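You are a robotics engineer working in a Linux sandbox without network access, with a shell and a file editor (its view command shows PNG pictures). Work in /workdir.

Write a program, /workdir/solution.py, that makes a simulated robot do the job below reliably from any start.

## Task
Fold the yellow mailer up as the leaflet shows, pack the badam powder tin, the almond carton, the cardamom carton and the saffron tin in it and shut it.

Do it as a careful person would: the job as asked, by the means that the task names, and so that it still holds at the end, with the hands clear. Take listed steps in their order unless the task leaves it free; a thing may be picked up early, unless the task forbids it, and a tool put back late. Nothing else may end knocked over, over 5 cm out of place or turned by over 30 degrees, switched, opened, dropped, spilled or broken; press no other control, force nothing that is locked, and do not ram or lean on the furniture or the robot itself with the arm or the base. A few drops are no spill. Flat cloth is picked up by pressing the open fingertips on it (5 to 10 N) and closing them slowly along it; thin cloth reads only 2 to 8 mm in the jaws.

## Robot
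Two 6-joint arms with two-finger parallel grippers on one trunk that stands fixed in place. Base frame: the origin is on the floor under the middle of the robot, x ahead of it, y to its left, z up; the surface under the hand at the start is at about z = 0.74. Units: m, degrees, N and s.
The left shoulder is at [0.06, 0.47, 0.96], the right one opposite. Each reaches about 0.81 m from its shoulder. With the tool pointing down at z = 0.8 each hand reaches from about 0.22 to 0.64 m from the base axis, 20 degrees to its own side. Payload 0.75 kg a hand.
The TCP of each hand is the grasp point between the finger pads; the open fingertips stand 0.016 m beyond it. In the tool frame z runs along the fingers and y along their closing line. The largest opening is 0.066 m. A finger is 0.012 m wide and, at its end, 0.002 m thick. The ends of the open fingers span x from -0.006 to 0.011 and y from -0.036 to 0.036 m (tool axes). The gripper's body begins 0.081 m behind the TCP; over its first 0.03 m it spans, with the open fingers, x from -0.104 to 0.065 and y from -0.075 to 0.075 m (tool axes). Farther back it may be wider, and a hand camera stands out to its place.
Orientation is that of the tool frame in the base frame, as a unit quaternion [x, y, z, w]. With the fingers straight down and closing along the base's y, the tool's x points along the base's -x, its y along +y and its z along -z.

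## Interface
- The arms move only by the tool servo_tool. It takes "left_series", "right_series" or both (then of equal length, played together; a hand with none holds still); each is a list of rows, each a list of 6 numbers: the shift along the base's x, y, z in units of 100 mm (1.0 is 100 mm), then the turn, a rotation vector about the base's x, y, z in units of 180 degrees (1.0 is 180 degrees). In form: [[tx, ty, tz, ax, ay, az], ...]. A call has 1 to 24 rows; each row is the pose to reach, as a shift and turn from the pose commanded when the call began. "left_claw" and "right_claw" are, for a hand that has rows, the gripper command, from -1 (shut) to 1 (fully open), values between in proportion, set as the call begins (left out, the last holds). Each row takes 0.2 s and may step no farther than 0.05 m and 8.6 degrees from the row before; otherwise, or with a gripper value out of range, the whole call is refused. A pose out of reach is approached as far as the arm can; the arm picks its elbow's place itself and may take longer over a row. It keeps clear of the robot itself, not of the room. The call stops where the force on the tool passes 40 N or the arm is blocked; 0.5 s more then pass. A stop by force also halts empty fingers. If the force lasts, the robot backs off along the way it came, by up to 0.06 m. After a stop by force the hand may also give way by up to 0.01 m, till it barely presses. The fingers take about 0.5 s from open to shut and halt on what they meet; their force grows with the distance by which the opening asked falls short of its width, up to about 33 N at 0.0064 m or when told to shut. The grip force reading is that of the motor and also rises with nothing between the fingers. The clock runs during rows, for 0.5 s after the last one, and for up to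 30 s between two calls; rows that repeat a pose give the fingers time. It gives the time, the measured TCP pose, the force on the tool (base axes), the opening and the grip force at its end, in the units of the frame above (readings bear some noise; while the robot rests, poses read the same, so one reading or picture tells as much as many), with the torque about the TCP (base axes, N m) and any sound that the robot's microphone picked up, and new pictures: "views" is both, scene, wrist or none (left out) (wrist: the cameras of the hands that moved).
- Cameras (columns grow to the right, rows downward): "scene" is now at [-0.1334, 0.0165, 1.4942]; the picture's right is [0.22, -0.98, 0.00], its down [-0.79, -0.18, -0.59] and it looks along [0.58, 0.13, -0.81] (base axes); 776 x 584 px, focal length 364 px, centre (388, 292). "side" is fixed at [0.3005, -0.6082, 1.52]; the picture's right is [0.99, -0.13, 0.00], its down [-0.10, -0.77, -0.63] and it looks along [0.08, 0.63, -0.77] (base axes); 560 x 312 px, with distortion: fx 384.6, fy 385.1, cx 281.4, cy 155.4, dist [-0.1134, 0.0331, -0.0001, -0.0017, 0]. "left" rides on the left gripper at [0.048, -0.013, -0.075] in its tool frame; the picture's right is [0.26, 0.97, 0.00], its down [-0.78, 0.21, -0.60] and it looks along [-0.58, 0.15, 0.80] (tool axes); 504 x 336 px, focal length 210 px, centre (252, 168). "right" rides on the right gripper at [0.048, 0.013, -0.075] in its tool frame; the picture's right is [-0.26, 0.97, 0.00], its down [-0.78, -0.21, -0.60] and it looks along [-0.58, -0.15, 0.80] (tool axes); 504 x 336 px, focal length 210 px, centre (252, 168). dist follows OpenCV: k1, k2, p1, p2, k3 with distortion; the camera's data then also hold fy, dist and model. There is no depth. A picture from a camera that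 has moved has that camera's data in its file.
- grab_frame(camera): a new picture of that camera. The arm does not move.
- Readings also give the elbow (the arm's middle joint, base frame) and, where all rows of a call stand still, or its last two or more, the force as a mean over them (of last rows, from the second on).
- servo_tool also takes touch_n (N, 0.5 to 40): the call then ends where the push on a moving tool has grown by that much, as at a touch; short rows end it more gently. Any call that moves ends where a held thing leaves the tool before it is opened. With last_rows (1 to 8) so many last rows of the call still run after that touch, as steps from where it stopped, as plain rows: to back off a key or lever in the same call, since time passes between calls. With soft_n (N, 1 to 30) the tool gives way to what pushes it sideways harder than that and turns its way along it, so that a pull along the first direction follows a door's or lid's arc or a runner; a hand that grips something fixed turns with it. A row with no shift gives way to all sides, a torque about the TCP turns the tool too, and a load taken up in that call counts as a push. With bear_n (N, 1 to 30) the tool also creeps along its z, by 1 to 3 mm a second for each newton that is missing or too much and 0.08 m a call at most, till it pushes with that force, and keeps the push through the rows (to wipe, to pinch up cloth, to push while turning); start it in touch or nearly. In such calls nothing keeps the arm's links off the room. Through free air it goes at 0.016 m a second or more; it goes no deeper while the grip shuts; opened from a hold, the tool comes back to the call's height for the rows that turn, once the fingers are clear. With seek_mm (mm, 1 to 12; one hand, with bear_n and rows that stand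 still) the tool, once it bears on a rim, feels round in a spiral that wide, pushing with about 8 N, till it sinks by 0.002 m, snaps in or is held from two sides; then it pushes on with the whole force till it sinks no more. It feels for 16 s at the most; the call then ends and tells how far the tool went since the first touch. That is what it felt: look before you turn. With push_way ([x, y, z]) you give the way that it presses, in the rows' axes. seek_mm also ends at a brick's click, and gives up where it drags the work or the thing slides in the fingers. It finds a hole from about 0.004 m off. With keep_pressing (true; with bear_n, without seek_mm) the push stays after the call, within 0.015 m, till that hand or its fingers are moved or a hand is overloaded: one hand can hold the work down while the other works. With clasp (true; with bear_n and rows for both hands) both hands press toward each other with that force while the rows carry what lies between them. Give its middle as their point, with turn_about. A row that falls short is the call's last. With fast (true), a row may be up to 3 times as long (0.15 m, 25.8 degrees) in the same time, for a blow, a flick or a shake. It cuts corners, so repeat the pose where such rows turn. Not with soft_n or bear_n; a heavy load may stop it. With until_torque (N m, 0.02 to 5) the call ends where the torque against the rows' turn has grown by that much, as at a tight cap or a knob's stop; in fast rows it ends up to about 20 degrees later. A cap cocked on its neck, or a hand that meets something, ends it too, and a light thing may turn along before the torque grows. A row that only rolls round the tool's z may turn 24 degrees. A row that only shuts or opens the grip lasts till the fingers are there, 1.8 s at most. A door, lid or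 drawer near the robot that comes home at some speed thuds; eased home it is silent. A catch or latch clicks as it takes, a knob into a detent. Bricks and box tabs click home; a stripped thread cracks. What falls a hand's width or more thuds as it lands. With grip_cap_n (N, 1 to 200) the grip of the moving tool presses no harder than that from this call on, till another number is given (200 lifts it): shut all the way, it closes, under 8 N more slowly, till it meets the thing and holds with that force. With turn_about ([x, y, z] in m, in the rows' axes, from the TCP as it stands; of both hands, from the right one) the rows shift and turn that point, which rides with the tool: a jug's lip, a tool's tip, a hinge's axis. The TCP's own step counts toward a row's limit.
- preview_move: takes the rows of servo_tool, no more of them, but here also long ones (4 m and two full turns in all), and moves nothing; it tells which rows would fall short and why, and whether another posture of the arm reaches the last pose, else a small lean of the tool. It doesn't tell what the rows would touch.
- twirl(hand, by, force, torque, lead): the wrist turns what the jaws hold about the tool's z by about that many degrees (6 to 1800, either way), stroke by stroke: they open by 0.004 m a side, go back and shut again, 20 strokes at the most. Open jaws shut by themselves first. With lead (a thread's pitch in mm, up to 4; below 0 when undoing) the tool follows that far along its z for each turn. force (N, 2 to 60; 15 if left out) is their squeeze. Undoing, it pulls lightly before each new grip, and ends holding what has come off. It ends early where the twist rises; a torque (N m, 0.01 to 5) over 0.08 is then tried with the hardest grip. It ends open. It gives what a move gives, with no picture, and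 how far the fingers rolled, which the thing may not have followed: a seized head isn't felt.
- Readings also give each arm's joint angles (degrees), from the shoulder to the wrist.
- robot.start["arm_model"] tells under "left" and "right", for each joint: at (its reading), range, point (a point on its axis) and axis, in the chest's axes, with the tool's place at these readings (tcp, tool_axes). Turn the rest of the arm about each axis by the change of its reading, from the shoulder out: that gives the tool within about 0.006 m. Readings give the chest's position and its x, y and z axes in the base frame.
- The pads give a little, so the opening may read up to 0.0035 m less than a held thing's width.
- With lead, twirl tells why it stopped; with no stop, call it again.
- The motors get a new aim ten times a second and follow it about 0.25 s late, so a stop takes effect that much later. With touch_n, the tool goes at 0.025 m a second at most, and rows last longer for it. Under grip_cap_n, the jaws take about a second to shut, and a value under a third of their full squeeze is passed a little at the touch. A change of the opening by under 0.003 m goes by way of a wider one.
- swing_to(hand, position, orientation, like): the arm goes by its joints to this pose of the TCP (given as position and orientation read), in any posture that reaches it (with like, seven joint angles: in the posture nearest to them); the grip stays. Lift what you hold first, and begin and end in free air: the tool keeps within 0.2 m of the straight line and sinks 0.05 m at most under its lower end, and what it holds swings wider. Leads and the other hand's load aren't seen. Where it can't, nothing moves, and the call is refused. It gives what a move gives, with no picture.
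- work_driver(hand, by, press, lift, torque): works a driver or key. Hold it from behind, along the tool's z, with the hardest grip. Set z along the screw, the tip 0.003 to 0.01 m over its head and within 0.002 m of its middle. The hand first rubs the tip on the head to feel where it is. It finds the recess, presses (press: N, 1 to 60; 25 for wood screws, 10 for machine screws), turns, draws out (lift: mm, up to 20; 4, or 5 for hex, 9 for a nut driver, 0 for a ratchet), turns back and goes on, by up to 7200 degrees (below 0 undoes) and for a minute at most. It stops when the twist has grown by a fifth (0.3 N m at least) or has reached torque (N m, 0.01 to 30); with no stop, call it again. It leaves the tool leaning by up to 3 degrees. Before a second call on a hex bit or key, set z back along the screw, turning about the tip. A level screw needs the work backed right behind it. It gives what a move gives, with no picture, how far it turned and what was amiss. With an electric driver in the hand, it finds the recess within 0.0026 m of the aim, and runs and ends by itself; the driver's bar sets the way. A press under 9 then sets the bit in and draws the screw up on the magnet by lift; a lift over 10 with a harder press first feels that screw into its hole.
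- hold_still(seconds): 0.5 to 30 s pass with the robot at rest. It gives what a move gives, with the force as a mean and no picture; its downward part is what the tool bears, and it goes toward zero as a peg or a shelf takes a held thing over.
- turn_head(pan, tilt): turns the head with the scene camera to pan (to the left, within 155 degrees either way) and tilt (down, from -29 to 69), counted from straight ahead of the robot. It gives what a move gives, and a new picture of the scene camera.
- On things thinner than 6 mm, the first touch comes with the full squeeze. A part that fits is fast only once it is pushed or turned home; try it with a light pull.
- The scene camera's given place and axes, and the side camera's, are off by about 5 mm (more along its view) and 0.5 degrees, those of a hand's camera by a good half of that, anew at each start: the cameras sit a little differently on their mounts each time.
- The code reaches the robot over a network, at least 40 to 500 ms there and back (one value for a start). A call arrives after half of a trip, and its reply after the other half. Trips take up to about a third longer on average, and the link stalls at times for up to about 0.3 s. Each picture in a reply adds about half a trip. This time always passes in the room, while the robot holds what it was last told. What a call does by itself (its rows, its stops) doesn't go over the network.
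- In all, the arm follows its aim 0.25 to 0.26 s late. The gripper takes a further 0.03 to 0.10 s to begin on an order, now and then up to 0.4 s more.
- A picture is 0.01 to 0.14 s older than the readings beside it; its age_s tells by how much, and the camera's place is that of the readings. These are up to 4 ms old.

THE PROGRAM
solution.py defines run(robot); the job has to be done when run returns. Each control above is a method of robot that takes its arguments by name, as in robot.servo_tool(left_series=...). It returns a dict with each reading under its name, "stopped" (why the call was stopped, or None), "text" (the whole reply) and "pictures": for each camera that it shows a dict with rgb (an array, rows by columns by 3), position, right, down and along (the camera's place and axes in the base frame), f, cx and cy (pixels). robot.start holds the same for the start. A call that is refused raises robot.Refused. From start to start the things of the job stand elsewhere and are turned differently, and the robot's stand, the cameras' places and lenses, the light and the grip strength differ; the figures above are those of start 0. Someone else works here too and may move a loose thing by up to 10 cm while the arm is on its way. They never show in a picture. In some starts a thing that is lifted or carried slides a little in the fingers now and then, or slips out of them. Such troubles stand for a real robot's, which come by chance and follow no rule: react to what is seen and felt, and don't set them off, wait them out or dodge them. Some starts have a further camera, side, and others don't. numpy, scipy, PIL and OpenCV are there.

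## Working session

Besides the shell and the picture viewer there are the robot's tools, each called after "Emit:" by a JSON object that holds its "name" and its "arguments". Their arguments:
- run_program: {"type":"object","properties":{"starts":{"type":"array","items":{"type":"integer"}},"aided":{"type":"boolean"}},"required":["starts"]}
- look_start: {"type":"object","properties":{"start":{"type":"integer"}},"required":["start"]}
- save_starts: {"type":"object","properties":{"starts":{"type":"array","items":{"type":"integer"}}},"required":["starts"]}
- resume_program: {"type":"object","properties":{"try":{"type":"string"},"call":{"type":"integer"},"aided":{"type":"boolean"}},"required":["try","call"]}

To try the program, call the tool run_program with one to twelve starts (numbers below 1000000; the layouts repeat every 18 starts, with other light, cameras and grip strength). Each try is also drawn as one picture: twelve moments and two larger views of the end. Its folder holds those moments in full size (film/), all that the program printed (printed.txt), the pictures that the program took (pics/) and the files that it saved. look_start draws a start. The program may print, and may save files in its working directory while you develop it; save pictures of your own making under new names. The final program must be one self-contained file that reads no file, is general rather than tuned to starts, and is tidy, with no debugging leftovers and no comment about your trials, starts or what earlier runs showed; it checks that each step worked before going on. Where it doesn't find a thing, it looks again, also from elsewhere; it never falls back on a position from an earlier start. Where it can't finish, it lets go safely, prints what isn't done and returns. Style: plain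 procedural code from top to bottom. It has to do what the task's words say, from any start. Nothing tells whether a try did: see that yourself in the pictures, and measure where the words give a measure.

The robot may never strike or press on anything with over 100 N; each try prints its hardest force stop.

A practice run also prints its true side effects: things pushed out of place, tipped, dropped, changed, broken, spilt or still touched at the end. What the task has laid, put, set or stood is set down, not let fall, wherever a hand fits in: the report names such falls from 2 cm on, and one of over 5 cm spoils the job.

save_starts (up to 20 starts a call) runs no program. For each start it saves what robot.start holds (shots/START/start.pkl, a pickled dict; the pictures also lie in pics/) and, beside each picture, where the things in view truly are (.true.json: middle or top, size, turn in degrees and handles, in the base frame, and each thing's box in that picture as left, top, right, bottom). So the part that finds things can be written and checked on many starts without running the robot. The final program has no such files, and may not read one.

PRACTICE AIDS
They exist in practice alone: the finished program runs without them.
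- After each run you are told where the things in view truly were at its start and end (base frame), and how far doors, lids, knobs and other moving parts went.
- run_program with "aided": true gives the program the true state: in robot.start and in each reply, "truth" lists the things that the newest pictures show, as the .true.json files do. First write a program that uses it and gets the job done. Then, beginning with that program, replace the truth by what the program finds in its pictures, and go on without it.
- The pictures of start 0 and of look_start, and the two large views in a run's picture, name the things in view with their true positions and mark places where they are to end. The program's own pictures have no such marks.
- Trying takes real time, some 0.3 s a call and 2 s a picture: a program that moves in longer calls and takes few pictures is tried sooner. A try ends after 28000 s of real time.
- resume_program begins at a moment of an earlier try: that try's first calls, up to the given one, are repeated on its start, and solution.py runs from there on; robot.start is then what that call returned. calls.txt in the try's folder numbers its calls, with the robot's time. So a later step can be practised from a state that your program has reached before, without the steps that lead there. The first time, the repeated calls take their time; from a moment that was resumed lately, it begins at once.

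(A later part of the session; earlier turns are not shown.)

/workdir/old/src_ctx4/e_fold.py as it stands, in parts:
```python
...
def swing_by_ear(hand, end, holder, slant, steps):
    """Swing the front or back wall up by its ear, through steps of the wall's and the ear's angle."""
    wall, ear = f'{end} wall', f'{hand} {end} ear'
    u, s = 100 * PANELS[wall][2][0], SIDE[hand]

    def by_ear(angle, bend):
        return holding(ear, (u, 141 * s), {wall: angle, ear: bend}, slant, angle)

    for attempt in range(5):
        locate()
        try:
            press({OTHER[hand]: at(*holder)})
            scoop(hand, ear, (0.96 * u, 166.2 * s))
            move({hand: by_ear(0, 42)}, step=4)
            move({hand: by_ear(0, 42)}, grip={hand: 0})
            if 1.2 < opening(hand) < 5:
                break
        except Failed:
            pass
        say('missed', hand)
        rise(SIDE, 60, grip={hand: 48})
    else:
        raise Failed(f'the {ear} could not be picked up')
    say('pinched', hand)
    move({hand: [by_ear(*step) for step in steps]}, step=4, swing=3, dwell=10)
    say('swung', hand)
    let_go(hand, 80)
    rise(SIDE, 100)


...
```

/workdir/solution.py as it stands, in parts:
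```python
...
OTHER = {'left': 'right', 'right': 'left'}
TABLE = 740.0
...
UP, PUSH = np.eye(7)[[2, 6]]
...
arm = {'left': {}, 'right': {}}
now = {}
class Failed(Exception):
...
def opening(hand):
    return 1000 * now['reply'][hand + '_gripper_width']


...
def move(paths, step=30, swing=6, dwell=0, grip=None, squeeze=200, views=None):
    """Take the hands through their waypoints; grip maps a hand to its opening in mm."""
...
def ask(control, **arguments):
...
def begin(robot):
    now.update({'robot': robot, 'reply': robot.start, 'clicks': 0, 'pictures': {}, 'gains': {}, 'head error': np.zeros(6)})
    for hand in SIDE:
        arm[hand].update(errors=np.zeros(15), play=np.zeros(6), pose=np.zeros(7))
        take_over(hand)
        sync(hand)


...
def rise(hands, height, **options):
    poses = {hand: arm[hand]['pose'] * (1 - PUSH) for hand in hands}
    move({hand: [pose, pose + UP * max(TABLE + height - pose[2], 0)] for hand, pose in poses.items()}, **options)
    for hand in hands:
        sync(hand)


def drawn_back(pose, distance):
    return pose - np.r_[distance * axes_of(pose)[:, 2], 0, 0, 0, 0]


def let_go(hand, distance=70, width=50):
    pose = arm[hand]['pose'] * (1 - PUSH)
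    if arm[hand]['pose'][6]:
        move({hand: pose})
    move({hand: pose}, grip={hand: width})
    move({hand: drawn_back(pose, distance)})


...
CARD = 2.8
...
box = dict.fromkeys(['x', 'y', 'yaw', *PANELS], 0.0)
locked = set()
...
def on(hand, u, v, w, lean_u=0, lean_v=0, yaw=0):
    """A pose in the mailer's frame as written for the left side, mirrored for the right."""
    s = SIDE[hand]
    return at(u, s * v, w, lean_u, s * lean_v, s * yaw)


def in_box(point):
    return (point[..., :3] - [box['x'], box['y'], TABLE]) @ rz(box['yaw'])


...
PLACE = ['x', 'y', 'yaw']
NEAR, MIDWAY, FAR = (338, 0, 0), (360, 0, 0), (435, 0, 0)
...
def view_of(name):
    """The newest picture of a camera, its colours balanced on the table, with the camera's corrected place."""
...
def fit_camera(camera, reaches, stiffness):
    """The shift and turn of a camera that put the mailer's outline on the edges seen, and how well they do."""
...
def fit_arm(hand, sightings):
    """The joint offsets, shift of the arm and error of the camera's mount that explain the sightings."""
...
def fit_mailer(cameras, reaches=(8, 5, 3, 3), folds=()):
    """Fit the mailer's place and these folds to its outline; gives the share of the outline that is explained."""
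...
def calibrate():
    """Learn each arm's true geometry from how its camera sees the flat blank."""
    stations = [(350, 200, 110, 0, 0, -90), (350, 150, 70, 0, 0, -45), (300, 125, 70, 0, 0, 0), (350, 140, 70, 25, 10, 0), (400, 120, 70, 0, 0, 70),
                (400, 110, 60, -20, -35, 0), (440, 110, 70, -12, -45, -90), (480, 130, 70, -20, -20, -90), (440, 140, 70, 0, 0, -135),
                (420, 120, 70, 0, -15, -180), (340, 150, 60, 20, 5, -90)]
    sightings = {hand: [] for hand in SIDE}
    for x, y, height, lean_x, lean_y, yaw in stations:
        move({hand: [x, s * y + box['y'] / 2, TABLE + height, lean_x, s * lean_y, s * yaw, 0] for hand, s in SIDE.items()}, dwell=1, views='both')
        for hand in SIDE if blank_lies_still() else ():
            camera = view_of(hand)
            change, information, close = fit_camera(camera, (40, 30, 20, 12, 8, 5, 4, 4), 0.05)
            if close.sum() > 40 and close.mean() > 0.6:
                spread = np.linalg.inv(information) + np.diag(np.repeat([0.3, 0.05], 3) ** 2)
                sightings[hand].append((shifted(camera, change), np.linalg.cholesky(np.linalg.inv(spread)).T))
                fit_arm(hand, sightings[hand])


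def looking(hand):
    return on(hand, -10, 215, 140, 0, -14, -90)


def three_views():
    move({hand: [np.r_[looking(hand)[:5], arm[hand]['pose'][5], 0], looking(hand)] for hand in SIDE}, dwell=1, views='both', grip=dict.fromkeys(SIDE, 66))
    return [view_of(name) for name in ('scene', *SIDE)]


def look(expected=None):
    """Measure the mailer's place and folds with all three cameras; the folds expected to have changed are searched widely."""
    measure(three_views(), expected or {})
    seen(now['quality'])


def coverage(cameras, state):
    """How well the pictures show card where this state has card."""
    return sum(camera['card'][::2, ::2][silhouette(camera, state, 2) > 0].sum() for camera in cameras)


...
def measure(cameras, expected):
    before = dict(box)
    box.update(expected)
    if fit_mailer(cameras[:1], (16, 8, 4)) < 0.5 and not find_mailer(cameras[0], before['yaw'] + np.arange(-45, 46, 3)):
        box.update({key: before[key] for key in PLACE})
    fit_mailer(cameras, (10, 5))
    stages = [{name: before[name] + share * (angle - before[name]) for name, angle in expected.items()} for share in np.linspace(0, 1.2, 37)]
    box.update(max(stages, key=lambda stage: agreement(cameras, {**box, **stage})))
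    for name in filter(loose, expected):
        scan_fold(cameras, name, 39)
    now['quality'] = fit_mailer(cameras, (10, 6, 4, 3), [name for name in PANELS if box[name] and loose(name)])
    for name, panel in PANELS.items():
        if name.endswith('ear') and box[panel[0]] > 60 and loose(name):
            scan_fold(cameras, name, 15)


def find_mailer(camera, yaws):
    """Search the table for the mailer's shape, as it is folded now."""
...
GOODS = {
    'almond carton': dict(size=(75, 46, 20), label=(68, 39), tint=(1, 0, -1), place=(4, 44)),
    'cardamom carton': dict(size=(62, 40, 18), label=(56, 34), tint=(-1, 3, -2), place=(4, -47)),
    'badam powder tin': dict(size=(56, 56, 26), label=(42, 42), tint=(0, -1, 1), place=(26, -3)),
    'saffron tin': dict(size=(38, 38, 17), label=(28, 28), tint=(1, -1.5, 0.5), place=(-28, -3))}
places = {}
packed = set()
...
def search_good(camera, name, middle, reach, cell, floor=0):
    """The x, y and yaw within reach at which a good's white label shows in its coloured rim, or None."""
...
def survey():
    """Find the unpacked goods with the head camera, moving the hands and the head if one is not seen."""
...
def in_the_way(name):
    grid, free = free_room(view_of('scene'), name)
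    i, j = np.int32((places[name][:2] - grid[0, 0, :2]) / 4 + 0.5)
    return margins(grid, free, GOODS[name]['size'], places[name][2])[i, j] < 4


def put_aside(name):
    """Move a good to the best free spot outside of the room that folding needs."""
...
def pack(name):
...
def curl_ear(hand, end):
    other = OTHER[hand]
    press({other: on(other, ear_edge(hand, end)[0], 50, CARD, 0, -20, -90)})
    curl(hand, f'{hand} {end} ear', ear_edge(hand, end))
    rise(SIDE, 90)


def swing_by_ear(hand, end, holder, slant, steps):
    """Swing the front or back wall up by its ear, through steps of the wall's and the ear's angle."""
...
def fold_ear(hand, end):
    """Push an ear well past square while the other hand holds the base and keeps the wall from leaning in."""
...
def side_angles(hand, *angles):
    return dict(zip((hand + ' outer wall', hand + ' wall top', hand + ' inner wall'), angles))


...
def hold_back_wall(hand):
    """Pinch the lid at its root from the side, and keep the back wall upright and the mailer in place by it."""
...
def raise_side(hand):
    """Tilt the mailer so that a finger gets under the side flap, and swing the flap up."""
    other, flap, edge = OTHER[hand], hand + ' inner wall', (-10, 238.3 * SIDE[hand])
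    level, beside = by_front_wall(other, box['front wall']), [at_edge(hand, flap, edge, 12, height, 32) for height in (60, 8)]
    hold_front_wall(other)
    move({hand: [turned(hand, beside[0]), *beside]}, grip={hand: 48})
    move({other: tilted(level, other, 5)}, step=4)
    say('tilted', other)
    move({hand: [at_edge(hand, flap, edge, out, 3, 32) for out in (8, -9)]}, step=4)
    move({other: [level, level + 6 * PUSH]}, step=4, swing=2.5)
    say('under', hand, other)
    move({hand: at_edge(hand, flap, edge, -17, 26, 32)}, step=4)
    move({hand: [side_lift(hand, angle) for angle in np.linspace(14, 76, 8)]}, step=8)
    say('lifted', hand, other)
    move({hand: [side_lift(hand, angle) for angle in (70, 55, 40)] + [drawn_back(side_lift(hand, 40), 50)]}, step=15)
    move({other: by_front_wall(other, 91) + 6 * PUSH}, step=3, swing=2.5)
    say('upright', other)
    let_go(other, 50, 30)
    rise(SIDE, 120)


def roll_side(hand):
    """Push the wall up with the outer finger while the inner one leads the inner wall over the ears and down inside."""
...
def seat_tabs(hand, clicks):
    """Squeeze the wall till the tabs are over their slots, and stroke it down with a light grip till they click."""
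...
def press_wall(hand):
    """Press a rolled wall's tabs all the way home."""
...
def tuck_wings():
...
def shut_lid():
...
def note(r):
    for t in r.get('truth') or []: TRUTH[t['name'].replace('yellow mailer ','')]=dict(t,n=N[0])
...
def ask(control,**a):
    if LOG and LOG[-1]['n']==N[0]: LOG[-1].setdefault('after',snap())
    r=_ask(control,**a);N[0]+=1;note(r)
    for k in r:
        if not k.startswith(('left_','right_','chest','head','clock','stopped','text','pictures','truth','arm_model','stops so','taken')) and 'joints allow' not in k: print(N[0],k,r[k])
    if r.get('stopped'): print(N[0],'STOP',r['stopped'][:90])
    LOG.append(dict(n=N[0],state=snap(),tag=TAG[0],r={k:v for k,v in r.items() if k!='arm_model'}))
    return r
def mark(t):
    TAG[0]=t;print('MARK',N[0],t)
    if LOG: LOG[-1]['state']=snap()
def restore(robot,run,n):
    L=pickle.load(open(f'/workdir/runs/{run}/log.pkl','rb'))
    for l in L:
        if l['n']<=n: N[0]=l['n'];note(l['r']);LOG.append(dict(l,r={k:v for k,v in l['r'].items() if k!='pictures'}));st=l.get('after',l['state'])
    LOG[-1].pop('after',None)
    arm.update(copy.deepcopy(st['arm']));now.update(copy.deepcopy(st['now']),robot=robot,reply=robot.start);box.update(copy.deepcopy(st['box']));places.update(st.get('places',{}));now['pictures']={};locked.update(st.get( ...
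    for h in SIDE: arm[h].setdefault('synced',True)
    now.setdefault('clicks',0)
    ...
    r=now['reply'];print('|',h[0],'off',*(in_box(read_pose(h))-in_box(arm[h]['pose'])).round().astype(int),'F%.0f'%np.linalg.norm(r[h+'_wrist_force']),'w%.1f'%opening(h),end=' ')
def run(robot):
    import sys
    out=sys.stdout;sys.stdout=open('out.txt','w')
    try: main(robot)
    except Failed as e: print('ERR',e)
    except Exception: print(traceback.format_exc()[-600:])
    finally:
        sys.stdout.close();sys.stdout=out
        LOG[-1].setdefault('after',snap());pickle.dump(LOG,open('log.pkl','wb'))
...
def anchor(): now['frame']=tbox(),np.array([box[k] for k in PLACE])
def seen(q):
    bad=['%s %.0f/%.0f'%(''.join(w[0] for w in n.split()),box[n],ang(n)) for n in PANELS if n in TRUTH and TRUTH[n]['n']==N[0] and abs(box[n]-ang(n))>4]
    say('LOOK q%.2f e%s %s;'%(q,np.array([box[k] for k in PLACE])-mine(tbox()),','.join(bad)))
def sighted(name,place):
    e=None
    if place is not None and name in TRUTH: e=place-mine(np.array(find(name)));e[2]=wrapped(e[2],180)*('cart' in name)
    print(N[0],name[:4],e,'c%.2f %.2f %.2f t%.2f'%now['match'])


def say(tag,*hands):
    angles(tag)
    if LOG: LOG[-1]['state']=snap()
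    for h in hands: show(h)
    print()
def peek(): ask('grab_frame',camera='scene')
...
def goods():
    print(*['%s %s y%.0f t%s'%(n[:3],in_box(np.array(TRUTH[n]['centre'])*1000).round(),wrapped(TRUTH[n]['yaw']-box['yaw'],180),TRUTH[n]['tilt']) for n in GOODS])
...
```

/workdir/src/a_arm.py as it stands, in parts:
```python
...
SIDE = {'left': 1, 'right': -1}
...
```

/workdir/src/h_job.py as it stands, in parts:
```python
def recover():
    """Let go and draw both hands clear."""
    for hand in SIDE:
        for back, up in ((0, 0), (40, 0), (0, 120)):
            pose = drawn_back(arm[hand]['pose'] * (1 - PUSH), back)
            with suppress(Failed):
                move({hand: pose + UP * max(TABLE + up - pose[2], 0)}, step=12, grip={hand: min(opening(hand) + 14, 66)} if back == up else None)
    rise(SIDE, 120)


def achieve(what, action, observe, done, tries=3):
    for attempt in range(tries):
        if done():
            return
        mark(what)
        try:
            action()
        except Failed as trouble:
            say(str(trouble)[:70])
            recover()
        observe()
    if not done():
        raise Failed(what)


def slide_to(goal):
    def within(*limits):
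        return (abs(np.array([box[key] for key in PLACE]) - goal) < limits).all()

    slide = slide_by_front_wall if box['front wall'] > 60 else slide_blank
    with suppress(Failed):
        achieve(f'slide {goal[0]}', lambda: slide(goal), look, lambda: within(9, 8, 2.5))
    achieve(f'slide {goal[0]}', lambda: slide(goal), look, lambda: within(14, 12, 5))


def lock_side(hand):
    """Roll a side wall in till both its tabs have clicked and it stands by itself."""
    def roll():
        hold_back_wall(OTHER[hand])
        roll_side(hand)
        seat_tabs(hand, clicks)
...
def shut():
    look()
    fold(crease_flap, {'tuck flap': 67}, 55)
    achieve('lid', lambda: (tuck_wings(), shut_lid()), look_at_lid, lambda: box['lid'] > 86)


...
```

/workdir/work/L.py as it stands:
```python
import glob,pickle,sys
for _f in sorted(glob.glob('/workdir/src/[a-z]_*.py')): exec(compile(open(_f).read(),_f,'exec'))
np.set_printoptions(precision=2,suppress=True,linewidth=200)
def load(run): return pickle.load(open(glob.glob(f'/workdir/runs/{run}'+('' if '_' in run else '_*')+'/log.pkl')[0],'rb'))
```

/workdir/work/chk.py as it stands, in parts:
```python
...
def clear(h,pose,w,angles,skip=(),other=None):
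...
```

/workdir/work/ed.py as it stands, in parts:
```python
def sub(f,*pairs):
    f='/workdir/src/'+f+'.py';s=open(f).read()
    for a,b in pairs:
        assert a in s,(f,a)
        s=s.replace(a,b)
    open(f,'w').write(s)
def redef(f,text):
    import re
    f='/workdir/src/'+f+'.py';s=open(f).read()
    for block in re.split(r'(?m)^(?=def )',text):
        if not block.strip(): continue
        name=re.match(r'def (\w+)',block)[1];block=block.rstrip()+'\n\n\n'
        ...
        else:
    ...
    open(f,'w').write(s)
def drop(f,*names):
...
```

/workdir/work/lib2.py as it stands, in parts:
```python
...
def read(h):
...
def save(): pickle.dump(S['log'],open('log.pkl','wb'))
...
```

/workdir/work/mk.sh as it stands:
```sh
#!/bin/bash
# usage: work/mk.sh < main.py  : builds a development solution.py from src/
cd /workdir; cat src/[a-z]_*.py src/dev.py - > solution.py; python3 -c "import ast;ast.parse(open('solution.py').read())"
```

```bash
cd /workdir && sed -i "/now.pop('abort'/d" src/e_fold.py && cp -r src old/src_080; cat src/d_goods.py
```

```text
GOODS = {
    'almond carton': dict(size=(75, 46, 20), label=(68, 39), tint=(1, 0, -1), place=(4, 44)),
    'cardamom carton': dict(size=(62, 40, 18), label=(56, 34), tint=(-1, 3, -2), place=(4, -47)),
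    'badam powder tin': dict(size=(56, 56, 26), label=(42, 42), tint=(0, -1, 1), place=(26, -3)),
    'saffron tin': dict(size=(38, 38, 17), label=(28, 28), tint=(1, -1.5, 0.5), place=(-28, -3))}
places = {}
packed = set()


def outside(size, yaw, offsets):
    """How far outside of a round or square-cornered thing these offsets from its middle lie."""
    if size[0] == size[1]:
        return np.hypot(offsets[..., 0], offsets[..., 1]) - size[0] / 2
    return (abs(offsets[..., :2] @ rz(yaw)[:2, :2]) - np.array(size[:2]) / 2).max(-1)


def search_good(camera, name, middle, reach, cell, floor=0):
    """The x, y and yaw within reach at which a good's white label shows in its coloured rim, or None."""
    good, patch = GOODS[name], level_grid(*[np.arange(-48, 48.1, cell)] * 2, 0)
    grid = level_grid(*(c + np.arange(-r - 50, r + 50.1, cell) for c, r in zip(middle, reach)), floor + good['size'][2])
    rgb = sample(camera['rgb'], project(camera, grid))
    white = np.log(rgb.min(2) + 25)
    tint = (rgb / (rgb.sum(2, keepdims=True) + 20) - TABLE_COLOUR / TABLE_COLOUR.sum()) @ good['tint']
    best = (-1,)
    for yaw in range(0, 180 if good['size'][0] > good['size'][1] else 1, int(2 * cell)):
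        inner, outer = (np.maximum(2.5 - abs(outside(good['label'], yaw, patch) - band), 0) for band in (-2.5, 2.5))
        contrast = cv2.filter2D(white, -1, inner / inner.sum() - outer / outer.sum())
        rim = cv2.filter2D(tint, -1, outer / outer.sum())
        score = np.maximum(contrast, 0) * np.clip(rim, 0.01, 0.16)
        k = np.unravel_index(score.argmax(), score.shape)
        if score[k] > best[0]:
            best = score[k], grid[k], yaw, rim[k], inner, outer
    score, top, yaw, rim, inner, outer = best
    white = np.log(sample(camera['rgb'], project(camera, patch * [1, 1, 0] + top)).min(2) + 25)
    sector = np.round(np.arctan2(patch[..., 1], patch[..., 0]) * 6 / np.pi) % 12
    contrasts = sorted(np.average(white, weights=inner * (sector == i)) - np.average(white, weights=outer * (sector == i)) for i in range(12))
    now['match'] = contrasts[0], contrasts[2], contrasts[6], rim
    return np.r_[top[:2], yaw] if contrasts[2] > 0.2 and rim > 0.05 else None


def survey():
    """Find the unpacked goods with the head camera, moving the hands and the head if one is not seen."""
    names = [name for name in GOODS if name not in packed]
    for pan, x, y in ((0, 340, 420), (15, 300, 340), (-15, 400, 460), (0, 300, 450)):
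        move({hand: [[x, s * y, 950, 0, 0, yaw, 0] for yaw in (np.clip(arm[hand]['pose'][5], -140, 140), 0)] for hand, s in SIDE.items()}, grip=dict.fromkeys(SIDE, 66))
        ask('turn_head', pan=pan, tilt=HEAD_TILT)
        places.update({name: search_good(view_of('scene'), name, (430, -50), (200, 430), 2) for name in names})
        names = [name for name in names if places[name] is None]
        if not names and not pan:
            return
    raise Failed(f'the {names[0]} was not found')


def gripping(x, y, yaw, tilt, height):
    """The pose that holds a thing level with its foot at this height, the fingers tilted toward the camera's side."""
    return np.r_[x, y, TABLE + 7 + height, -tilt * rz(yaw)[:2, 0], yaw, 0]


def obstacles(but):
    """Points on the robot's plate, the leaflet, the mailer's raised panels and the other goods."""
    across = np.arange(-500, 500, 10)
    points = [level_grid([130, 150, 170], across, 93), level_grid([675], across, 20), level_grid([690], across, 100)]
    points += [rim[rim[..., 2] > TABLE + 8] for rim in placed(RIMS, box).values()]
    for name, (x, y, yaw) in places.items():
        top = level_grid(*[np.arange(-44, 45, 4)] * 2, GOODS[name]['size'][2])
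        if name != but:
            points.append(top[outside(GOODS[name]['size'], yaw, top) < 1] + [x, y, 0])
    return np.vstack([mine.reshape(-1, 3) for mine in points])


def room(hand, pose, points):
    """The margin that the open hand has in this pose, to these points and to the limits of the arm."""
    q = joints_for(hand, pose)
    if q is None:
        return -99
    x, y, back = ((points - pose[:3]) @ axes_of(pose) * [1, 1, -1]).T
    flare = np.clip(back, 0, 68) * 0.41
    parts = [(abs(x) - 5 - flare, abs(y) - 35 - flare, -back, back - 91), (abs(x) - 29, abs(y) - 82, 87 - back, back - 220),
             (abs(x - 45) - 26, abs(y) - 39, 77 - back, back - 116), (abs(x + 70) - 43, abs(y) - 25, 100 - back, back - 153)]
    return min(min(np.max(part, 0).min() for part in parts), q[2] - 24, q[4] - 10, 170 - abs(q[5]))


def grips(hand, name, tilts):
    """The ways to pick a good up, as margin, yaw and tilt, the best first."""
    (x, y, yaw), size, points = places[name], GOODS[name]['size'], obstacles(name)
    yaws = [a for a in yaw + np.arange(-540, 541, 180 if size[0] > size[1] else 15) if -230 < a * SIDE[hand] < 170]
    ways = [(min(room(hand, drawn_back(gripping(x, y, a, tilt, 0), back), points) for back in (0, 70)), a, tilt) for a in yaws for tilt in tilts
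            if abs(a - np.degrees(np.arctan2(y - 470 * SIDE[hand], x - 60))) < 172]
    return sorted((way for way in ways if way[0] > 0), key=lambda way: -min(way[0], 10) + way[2] / 10 + abs(way[1] + 120 * SIDE[hand]) / 100)


def check_held(hand, name):
    if abs(opening(hand) - GOODS[name]['size'][1] + 1) > 4:
        raise Failed(f'the {name} is not in the hand')


def pick(hand, name, yaw, tilt):
    """Look at a good from close by till it is seen to lie still, then grip and lift it."""
    hover = drawn_back(gripping(*places[name][:2], yaw, tilt, 0), 70)
    move({hand: [turned(hand, hover), hover + 25 * UP, hover]}, grip={hand: 66}, dwell=1, views='wrist')
    for tolerance in (15, 2.5):
        place = search_good(view_of(hand), name, places[name][:2], (8, 8), 1)
        sighted(name, place)
        if place is None:
            raise Failed(f'the {name} is gone')
        change = place - places[name]
        if np.hypot(*change[:2]) > tolerance or abs(wrapped(change[2], 180)) > 15:
            raise Failed(f'the {name} has moved')
        places[name], yaw = place, yaw + wrapped(change[2], 180)
        grip = gripping(*place[:2], yaw, tilt, 0)
        move({hand: drawn_back(grip, 40)} if tolerance > 5 else {hand: grip}, step=6, views='wrist' if tolerance > 5 else None)
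    move({hand: grip}, grip={hand: 0}, squeeze=20, dwell=3)
    say('picked', hand)
    move({hand: grip + 38 * UP}, step=15)
    check_held(hand, name)
    return yaw


def set_down(hand, name, pose):
    check_held(hand, name)
    move({hand: pose + 25 * UP}, step=12)
    move({hand: pose}, step=5)
    say('set', hand)
    move({hand: pose}, grip={hand: GOODS[name]['size'][1] + 7})
    move({hand: pose + 88 * UP}, step=15)


def free_room(camera, name):
    """A grid over the table with each point's distance from the table's edges, the other goods and the room that folding needs."""
    grid = level_grid(np.arange(180, 670, 4), np.arange(-520, 520, 4), 0)
    x, y = grid[..., 0], grid[..., 1]
    green = np.mean(sample(camera['green'], project(camera, grid))[15:-5] > 0.05, 0) > 0.55
    free = np.uint8((y > y[0, green].min() - 14) & (y < y[0, green].max() + 14) & (x > 180) & (x < 665))
    for near, far, half in ((180, 510, 243), (400, 470, 290), (510, 680, 195)):
        free[(x >= near) & (x <= far) & (abs(y) < half)] = 0
    for place in np.linspace([box[key] for key in PLACE], NEAR, 8):
        for corners in placed(FACES, dict(zip(PLACE, place))).values():
            cv2.fillPoly(free, [np.int32((corners[0] - grid[0, 0])[:, 1::-1] / 4 + 0.5)], 0)
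    return grid, 4 * cv2.distanceTransform(free, cv2.DIST_L2, 5)


def margins(grid, free, size, yaw):
    return cv2.erode(free, np.uint8(outside(size, yaw, level_grid(*[np.arange(-48, 49, 4)] * 2, 0)) < 0), borderValue=0)


def in_the_way(name):
    grid, free = free_room(view_of('scene'), name)
    i, j = np.int32((places[name][:2] - grid[0, 0, :2]) / 4 + 0.5)
    return margins(grid, free, GOODS[name]['size'], places[name][2])[i, j] < 4


def put_aside(name):
    """Move a good to the best free spot outside of the room that folding needs."""
    size, (x, y, lying) = GOODS[name]['size'], places[name]
    hand, points = 'left' if y > 0 else 'right', obstacles(name)
    grid, free = free_room(view_of('scene'), name)
    spots = []
    for end in (0, 45, 90, 135) if size[0] > size[1] else (0,):
        margin = margins(grid, free, size, end)
        reach = np.hypot(grid[..., 0] - 60, grid[..., 1] - 470 * SIDE[hand])
        cost = np.hypot(grid[..., 0] - x, grid[..., 1] - y) / 40 + np.maximum(abs(reach - 420) - 110, 0) / 8 - np.minimum(margin, 24)
        spots += [(c, *point[:2], end) for c, point in zip(cost[margin >= 8], grid[margin >= 8])]
    ways = grips(hand, name, (0, 15, 27, 36))
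    for cost, x, y, end in sorted(spots) if ways else ():
        if outside(size, end, points - [x, y, 0]).min() < 22:
            continue
        for margin, yaw, tilt in ways[:4]:
            goal = gripping(x, y, yaw + wrapped(end - lying, 180), tilt, 0)
            if room(hand, goal, points) > 5 and abs(goal[5] - np.degrees(np.arctan2(y - 470 * SIDE[hand], x - 60))) < 172:
                pick(hand, name, yaw, tilt)
                move({hand: goal + 38 * UP})
                return set_down(hand, name, goal)
    raise Failed(f'there is no way to put the {name} aside')


def pack(name):
    (u, v), width = GOODS[name]['place'], GOODS[name]['size'][1]
    hand, tilt = 'left' if places[name][1] > 0 else 'right', 0.55 * (u + 23)
    ways = grips(hand, name, [tilt])
    if not ways:
        return put_aside(name)
    first, last = pick(hand, name, *ways[0][1:]), box['yaw'] - 180 * SIDE[hand]
    wide, goal = on(hand, -50, 290, 0)[:2], gripping(*at(u, v, 0)[:2], last, tilt, CARD)
    clear_of_lid = on(hand, in_box(places[name])[0], 290, 0)[:2] if places[name][0] > wide[0] else wide
    move({hand: [gripping(*clear_of_lid, first, tilt, 38), gripping(*wide, first, tilt, 38), gripping(*wide, last, tilt, 38)]})
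    check_held(hand, name)
    move({hand: gripping(*on(hand, u, 175, 0)[:2], last, tilt, 82)})
    move({hand: goal + 79 * UP}, step=20)
    set_down(hand, name, goal)
    if abs(v) > 30:
        start, end = (at(u, np.sign(v) * side, 11, tilt, 0, -180 * SIDE[hand]) for side in (abs(v) - width / 2 - 16, 75 - width))
        move({hand: start + 40 * UP}, grip={hand: 0})
        move({hand: [start, end]}, step=5)
        move({hand: [start, start + 85 * UP]}, step=15)


def look_inside():
    """Measure the mailer anew and see which goods lie in it."""
    look()
    move({'left': on('left', -25, 90, 135, 0, 0, -90)}, dwell=1, views='wrist')
    camera = view_of('left')
    packed.clear()
    for name in GOODS:
        place = search_good(camera, name, (box['x'], box['y']), (20, 45), 1.5, CARD)
        sighted(name, place)
        if place is not None and (abs(in_box(place)[:2]) < [55, 90]).all():
            places[name] = place
            packed.add(name)
```

View /workdir/runs/080_start110/film.png

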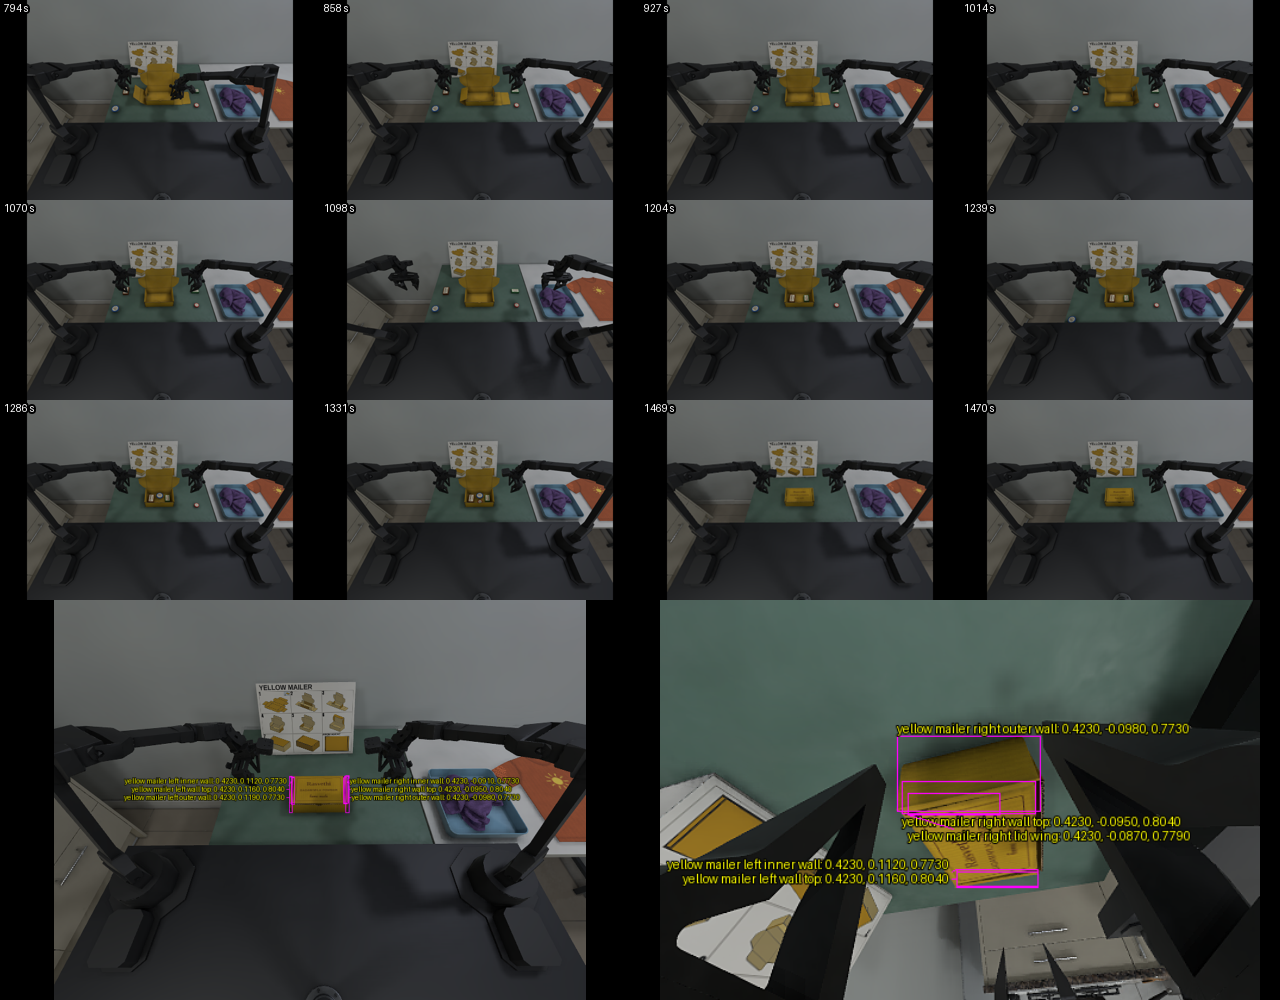

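```bash
cd /workdir && cat > work/q.py <<'E'
exec(open('work/L.py').read())
from PIL import Image
L=load('080_start110')
ims=[l['r']['pictures'][k]['rgb'] for l in L if l['n'] in(486,487) for k in l['r'].get('pictures',{}) if k in SIDE]
print(len(ims))
o=Image.new('RGB',(1008,672))
for i,m in enumerate(ims): o.paste(Image.fromarray(m),(504*(i%2),336*(i//2)))
o.save('work/a.png')
E
python3 work/q.py
```

```text
3
```

View /workdir/work/a.png

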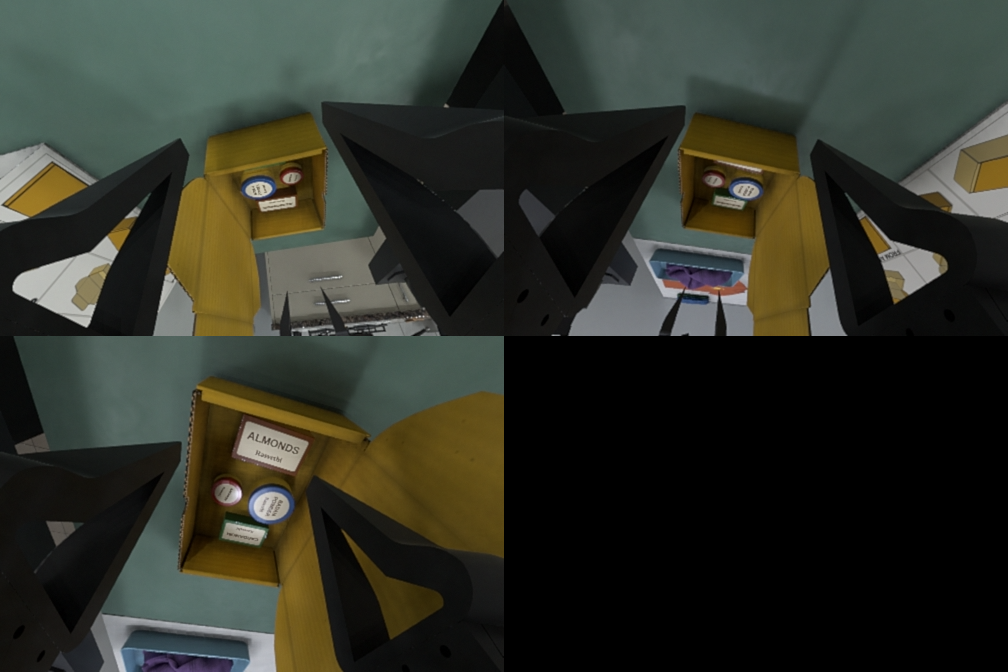

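```bash
cd /workdir && cat > work/e.py <<'E'
exec(open('work/ed.py').read())
redef('d_goods','''
def look_inside():
    """Measure the mailer anew and see, from both sides and from above, which goods lie in it."""
    look()
    beside = [view_of(hand) for hand in SIDE]
    move({'left': on('left', -25, 90, 135, 0, 0, -90)}, dwell=1, views='wrist')
    for camera in (view_of('left'), *beside):
        for name in GOODS.keys() - packed:
            place = search_good(camera, name, (box['x'], box['y']), (20, 45), 1.5, CARD)
            if place is not None and (abs(in_box(place)[:2]) < [55, 90]).all():
                sighted(name, place)
                places[name] = place
                packed.add(name)


def check_held(hand, name):
    arm[hand]['loaded'] = abs(opening(hand) - GOODS[name]['size'][1] + 1) < 4
    if not arm[hand]['loaded']:
        raise Failed(f'the {name} is not in the hand')
''')
sub('d_goods',("""    move({hand: pose}, grip={hand: GOODS[name]['size'][1] + 7})
""","""    move({hand: pose}, grip={hand: GOODS[name]['size'][1] + 7})
    arm[hand]['loaded'] = False
"""),("""    say('picked', hand)
""","""    say('picked', hand)
    check_held(hand, name)
"""),("""    arm[hand]['loaded'] = abs(opening(hand) - GOODS[name]['size'][1] + 1) < 4
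    if not arm[hand]['loaded']:
""","""    arm[hand]['loaded'] = opening(hand) > 10
    if abs(opening(hand) - GOODS[name]['size'][1] + 1) > 4:
"""))
sub('a_arm',("pose=np.zeros(7))","pose=np.zeros(7), loaded=False)"))
sub('c_see',("""    for x, y, height, lean_x, lean_y, yaw in stations:
        move({hand: [x, s * y""","""    for count, (x, y, height, lean_x, lean_y, yaw) in enumerate(2 * stations, 1):
        move({hand: [x, s * y"""),("""                fit_arm(hand, sightings[hand])
""","""                fit_arm(hand, sightings[hand])
        if count >= len(stations) and min(map(len, sightings.values())) >= 7:
            say([len(mine) for mine in sightings.values()])
            return
    raise Failed('the hand cameras do not see the blank well enough')
"""))
open('src/h_job.py','w').write('''def recover():
    """Set down what is carried, let go and draw both hands clear."""
    for hand in SIDE:
        if arm[hand]['loaded']:
            arm[hand]['loaded'], pose = False, arm[hand]['pose']
            with suppress(Failed):
                move({hand: pose + UP * (TABLE + 10 - pose[2])}, step=4)
        for back, up in ((0, 0), (40, 0), (0, 120)):
            pose = drawn_back(arm[hand]['pose'] * (1 - PUSH), back)
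            with suppress(Failed):
                move({hand: pose + UP * max(TABLE + up - pose[2], 0)}, step=12, grip={hand: min(opening(hand) + 14, 66)} if back == up else None)
    with suppress(Failed):
        rise(SIDE, 120)


def achieve(complaint, action, observe, done, tries=3):
    """Act and look till the result is there."""
    for attempt in range(tries):
        if done():
            return
        mark(complaint)
        for step in (action, observe):
            try:
                step()
            except Failed as trouble:
                say(str(trouble)[:70])
                recover()
    if not done():
        raise Failed(complaint)


def slide_to(goal):
    def within(*limits):
        return (abs(np.array([box[key] for key in PLACE]) - goal) < limits).all()

    slide = slide_by_front_wall if box['front wall'] > 60 else slide_blank
    if not within(16, 14, 5):
        with suppress(Failed):
            achieve('the mailer is off its place', lambda: slide(goal), look, lambda: within(9, 8, 2.5))
        achieve('the mailer does not slide', lambda: slide(goal), look, lambda: within(16, 14, 5))


def fold(place, action, expected, least):
    """With the mailer at this place, fold till the first of the expected angles is seen to be at least that."""
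    name = next(iter(expected))
    achieve(f'the {name} does not stay up', lambda: (slide_to(place), action()), lambda: look(expected), lambda: box[name] > least)


def prepare():
    survey()
    box.update(zip(PLACE, NEAR))
    if not find_mailer(view_of('scene'), range(-180, 180, 3)):
        raise Failed('the mailer was not found')
    now['head error'] = fit_camera(view_of('scene'), (4, 3), np.repeat([0.2, 2], 3))[0]
    anchor()
    calibrate()
    survey()
    for name in GOODS:
        achieve(f'the {name} is in the way', lambda: put_aside(name), survey, lambda: not in_the_way(name), 4)


def fold_walls():
    back_swing = (10, -10, 5, 32, -12, -90), 30, ((20, 40), (40, 32), (60, 20), (80, 5), (102, -9))
    front_swing = (-30, -20, 4, 0, 25, 90), 8, ((18, 42), (38, 44))
    fold(NEAR, lambda: curl_ear('right', 'back'), {'right back ear': 12}, 4)
    fold(NEAR, lambda: swing_by_ear('right', 'back', *back_swing), {'back wall': 46, 'right back ear': 6}, 30)
    fold(FAR, lambda: curl_ear('left', 'front'), {'left front ear': 12}, 4)
    fold(FAR, lambda: swing_by_ear('left', 'front', *front_swing), {'front wall': 17, 'left front ear': 21}, 8)
    fold(FAR, fold_front_wall, {'front wall': 86, 'left front ear': -10, 'right front ear': -14}, 74)
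    fold(MIDWAY, fold_back_wall, {'back wall': 86, 'right back ear': -2, 'left back ear': -5}, 70)


def fold_ears():
    for hand in ('right', 'left'):
        for end in ('front', 'back'):
            ear = f'{hand} {end} ear'
            fold(FAR, lambda: fold_ear(hand, end), {ear: 81}, 60)
            box[ear] = 82
            locked.add(ear)


def lock_side(hand):
    """Roll a side wall in till both its tabs have clicked and it stands by itself."""
    def roll():
        slide_to(FAR)
        hold_back_wall(OTHER[hand])
        roll_side(hand)
        seat_tabs(hand, clicks)
        let_go(OTHER[hand], 90, 30)
        rise(SIDE, 120)
        look(square)
        if box[hand + ' outer wall'] > 80:
            press_wall(hand)

    square, clicks = side_angles(hand, 90, 90, 90), now['clicks'] + 2
    achieve(f'the {hand} wall does not lock', roll, look, lambda: now['clicks'] >= clicks and box[hand + ' outer wall'] > 80, 4)
    square.update({hand + ' front ear': 90, hand + ' back ear': 90, 'front wall': 87, 'back wall': 86})
    box.update(square)
    locked.update(square)


def fold_sides():
    for hand in SIDE:
        fold(FAR, lambda: raise_side(hand), side_angles(hand, 43, 9, 2), 25)
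        lock_side(hand)


def pack_goods():
    for name in GOODS:
        achieve(f'the {name} is not in the mailer', lambda: (slide_to(FAR), survey(), pack(name)), look_inside, lambda: name in packed, 5)
    goods()


def shut_mailer():
    look()
    fold(FAR, crease_flap, {'tuck flap': 67}, 55)
    slide_to(FAR)
    achieve('the lid is not shut', lambda: (tuck_wings(), shut_lid()), look_at_lid, lambda: box['lid'] > 86)


def look_at_lid():
    cameras = three_views()
    box.update({'back wall': 89, 'tuck flap': 80, 'left lid wing': 85, 'right lid wing': 85})
    for reaches in ((16, 10, 6), (6, 4, 3)):
        box['lid'] = max(range(91, -4, -3), key=lambda angle: coverage(cameras, dict(box, lid=angle)) + angle / 2)
        fit_mailer(cameras, reaches)
    for name in ('lid', 'tuck flap', 'left lid wing', 'right lid wing'):
        box[name] = max(range(91, -4, -2), key=lambda angle: coverage(cameras, {**box, name: angle}) + angle / 2)
    say([box[name] for name in ('lid', 'tuck flap', 'left lid wing', 'right lid wing')])
    seen(0)


def job(robot):
    steps = [('making room', prepare), ('raising the front and back walls', fold_walls), ('folding the ears in', fold_ears),
             ('rolling the side walls in', fold_sides), ('packing the goods', pack_goods), ('shutting the lid', shut_mailer)]
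    try:
        begin(robot)
        while steps:
            steps[0][1]()
            del steps[0]
        print('The mailer is folded, packed and shut.')
    except Failed as trouble:
        recover()
        print(f'Stopped: {trouble}. Not done:', ', '.join(name for name, step in steps))


''')
sub('dev',("arm[h].setdefault('synced',True)","arm[h].setdefault('synced',True);arm[h].setdefault('loaded',False)"))
sub('e_fold',("""    say('upright', other)
    let_go(other, 50, 30)
""","""    say('upright', other)
    box['front wall'] = 87
    let_go(other, 50, 30)
"""))
E
python3 work/e.py
cat > work/full.sh <<'E'
#!/bin/bash
/workdir/work/mk.sh <<'X'
def main(robot):
    note(robot.start);job(robot);ask('hold_still',seconds=30);peek();say('end')
X
E
cat > work/final.py <<'E'
import glob,re,ast
s=''.join(open(f).read().rstrip()+'\n\n\n' for f in sorted(glob.glob('/workdir/src/[a-z]_*.py')))
s=re.sub(r"(?m)^ *(say|mark|seen|sighted|anchor|goods)\(.*\)\n",'',s)
s=re.sub(r"(?m)^ *now\['match'\] = .*\n",'',s).replace("now['quality'] = ",'')
s=s.replace("except Failed as trouble:\n                recover()","except Failed:\n                recover()").replace('def job(robot)','def run(robot)')
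ast.parse(s);open('/workdir/solution.py','w').write(s.rstrip()+'\n');print(s.count('\n'),'lines')
E
python3 work/final.py; python3 -m pyflakes solution.py 2>&1 | head; work/full.sh; grep -c 'def job' solution.py
```

```text
1259 lines
python3.13: No module named pyflakes
1
```

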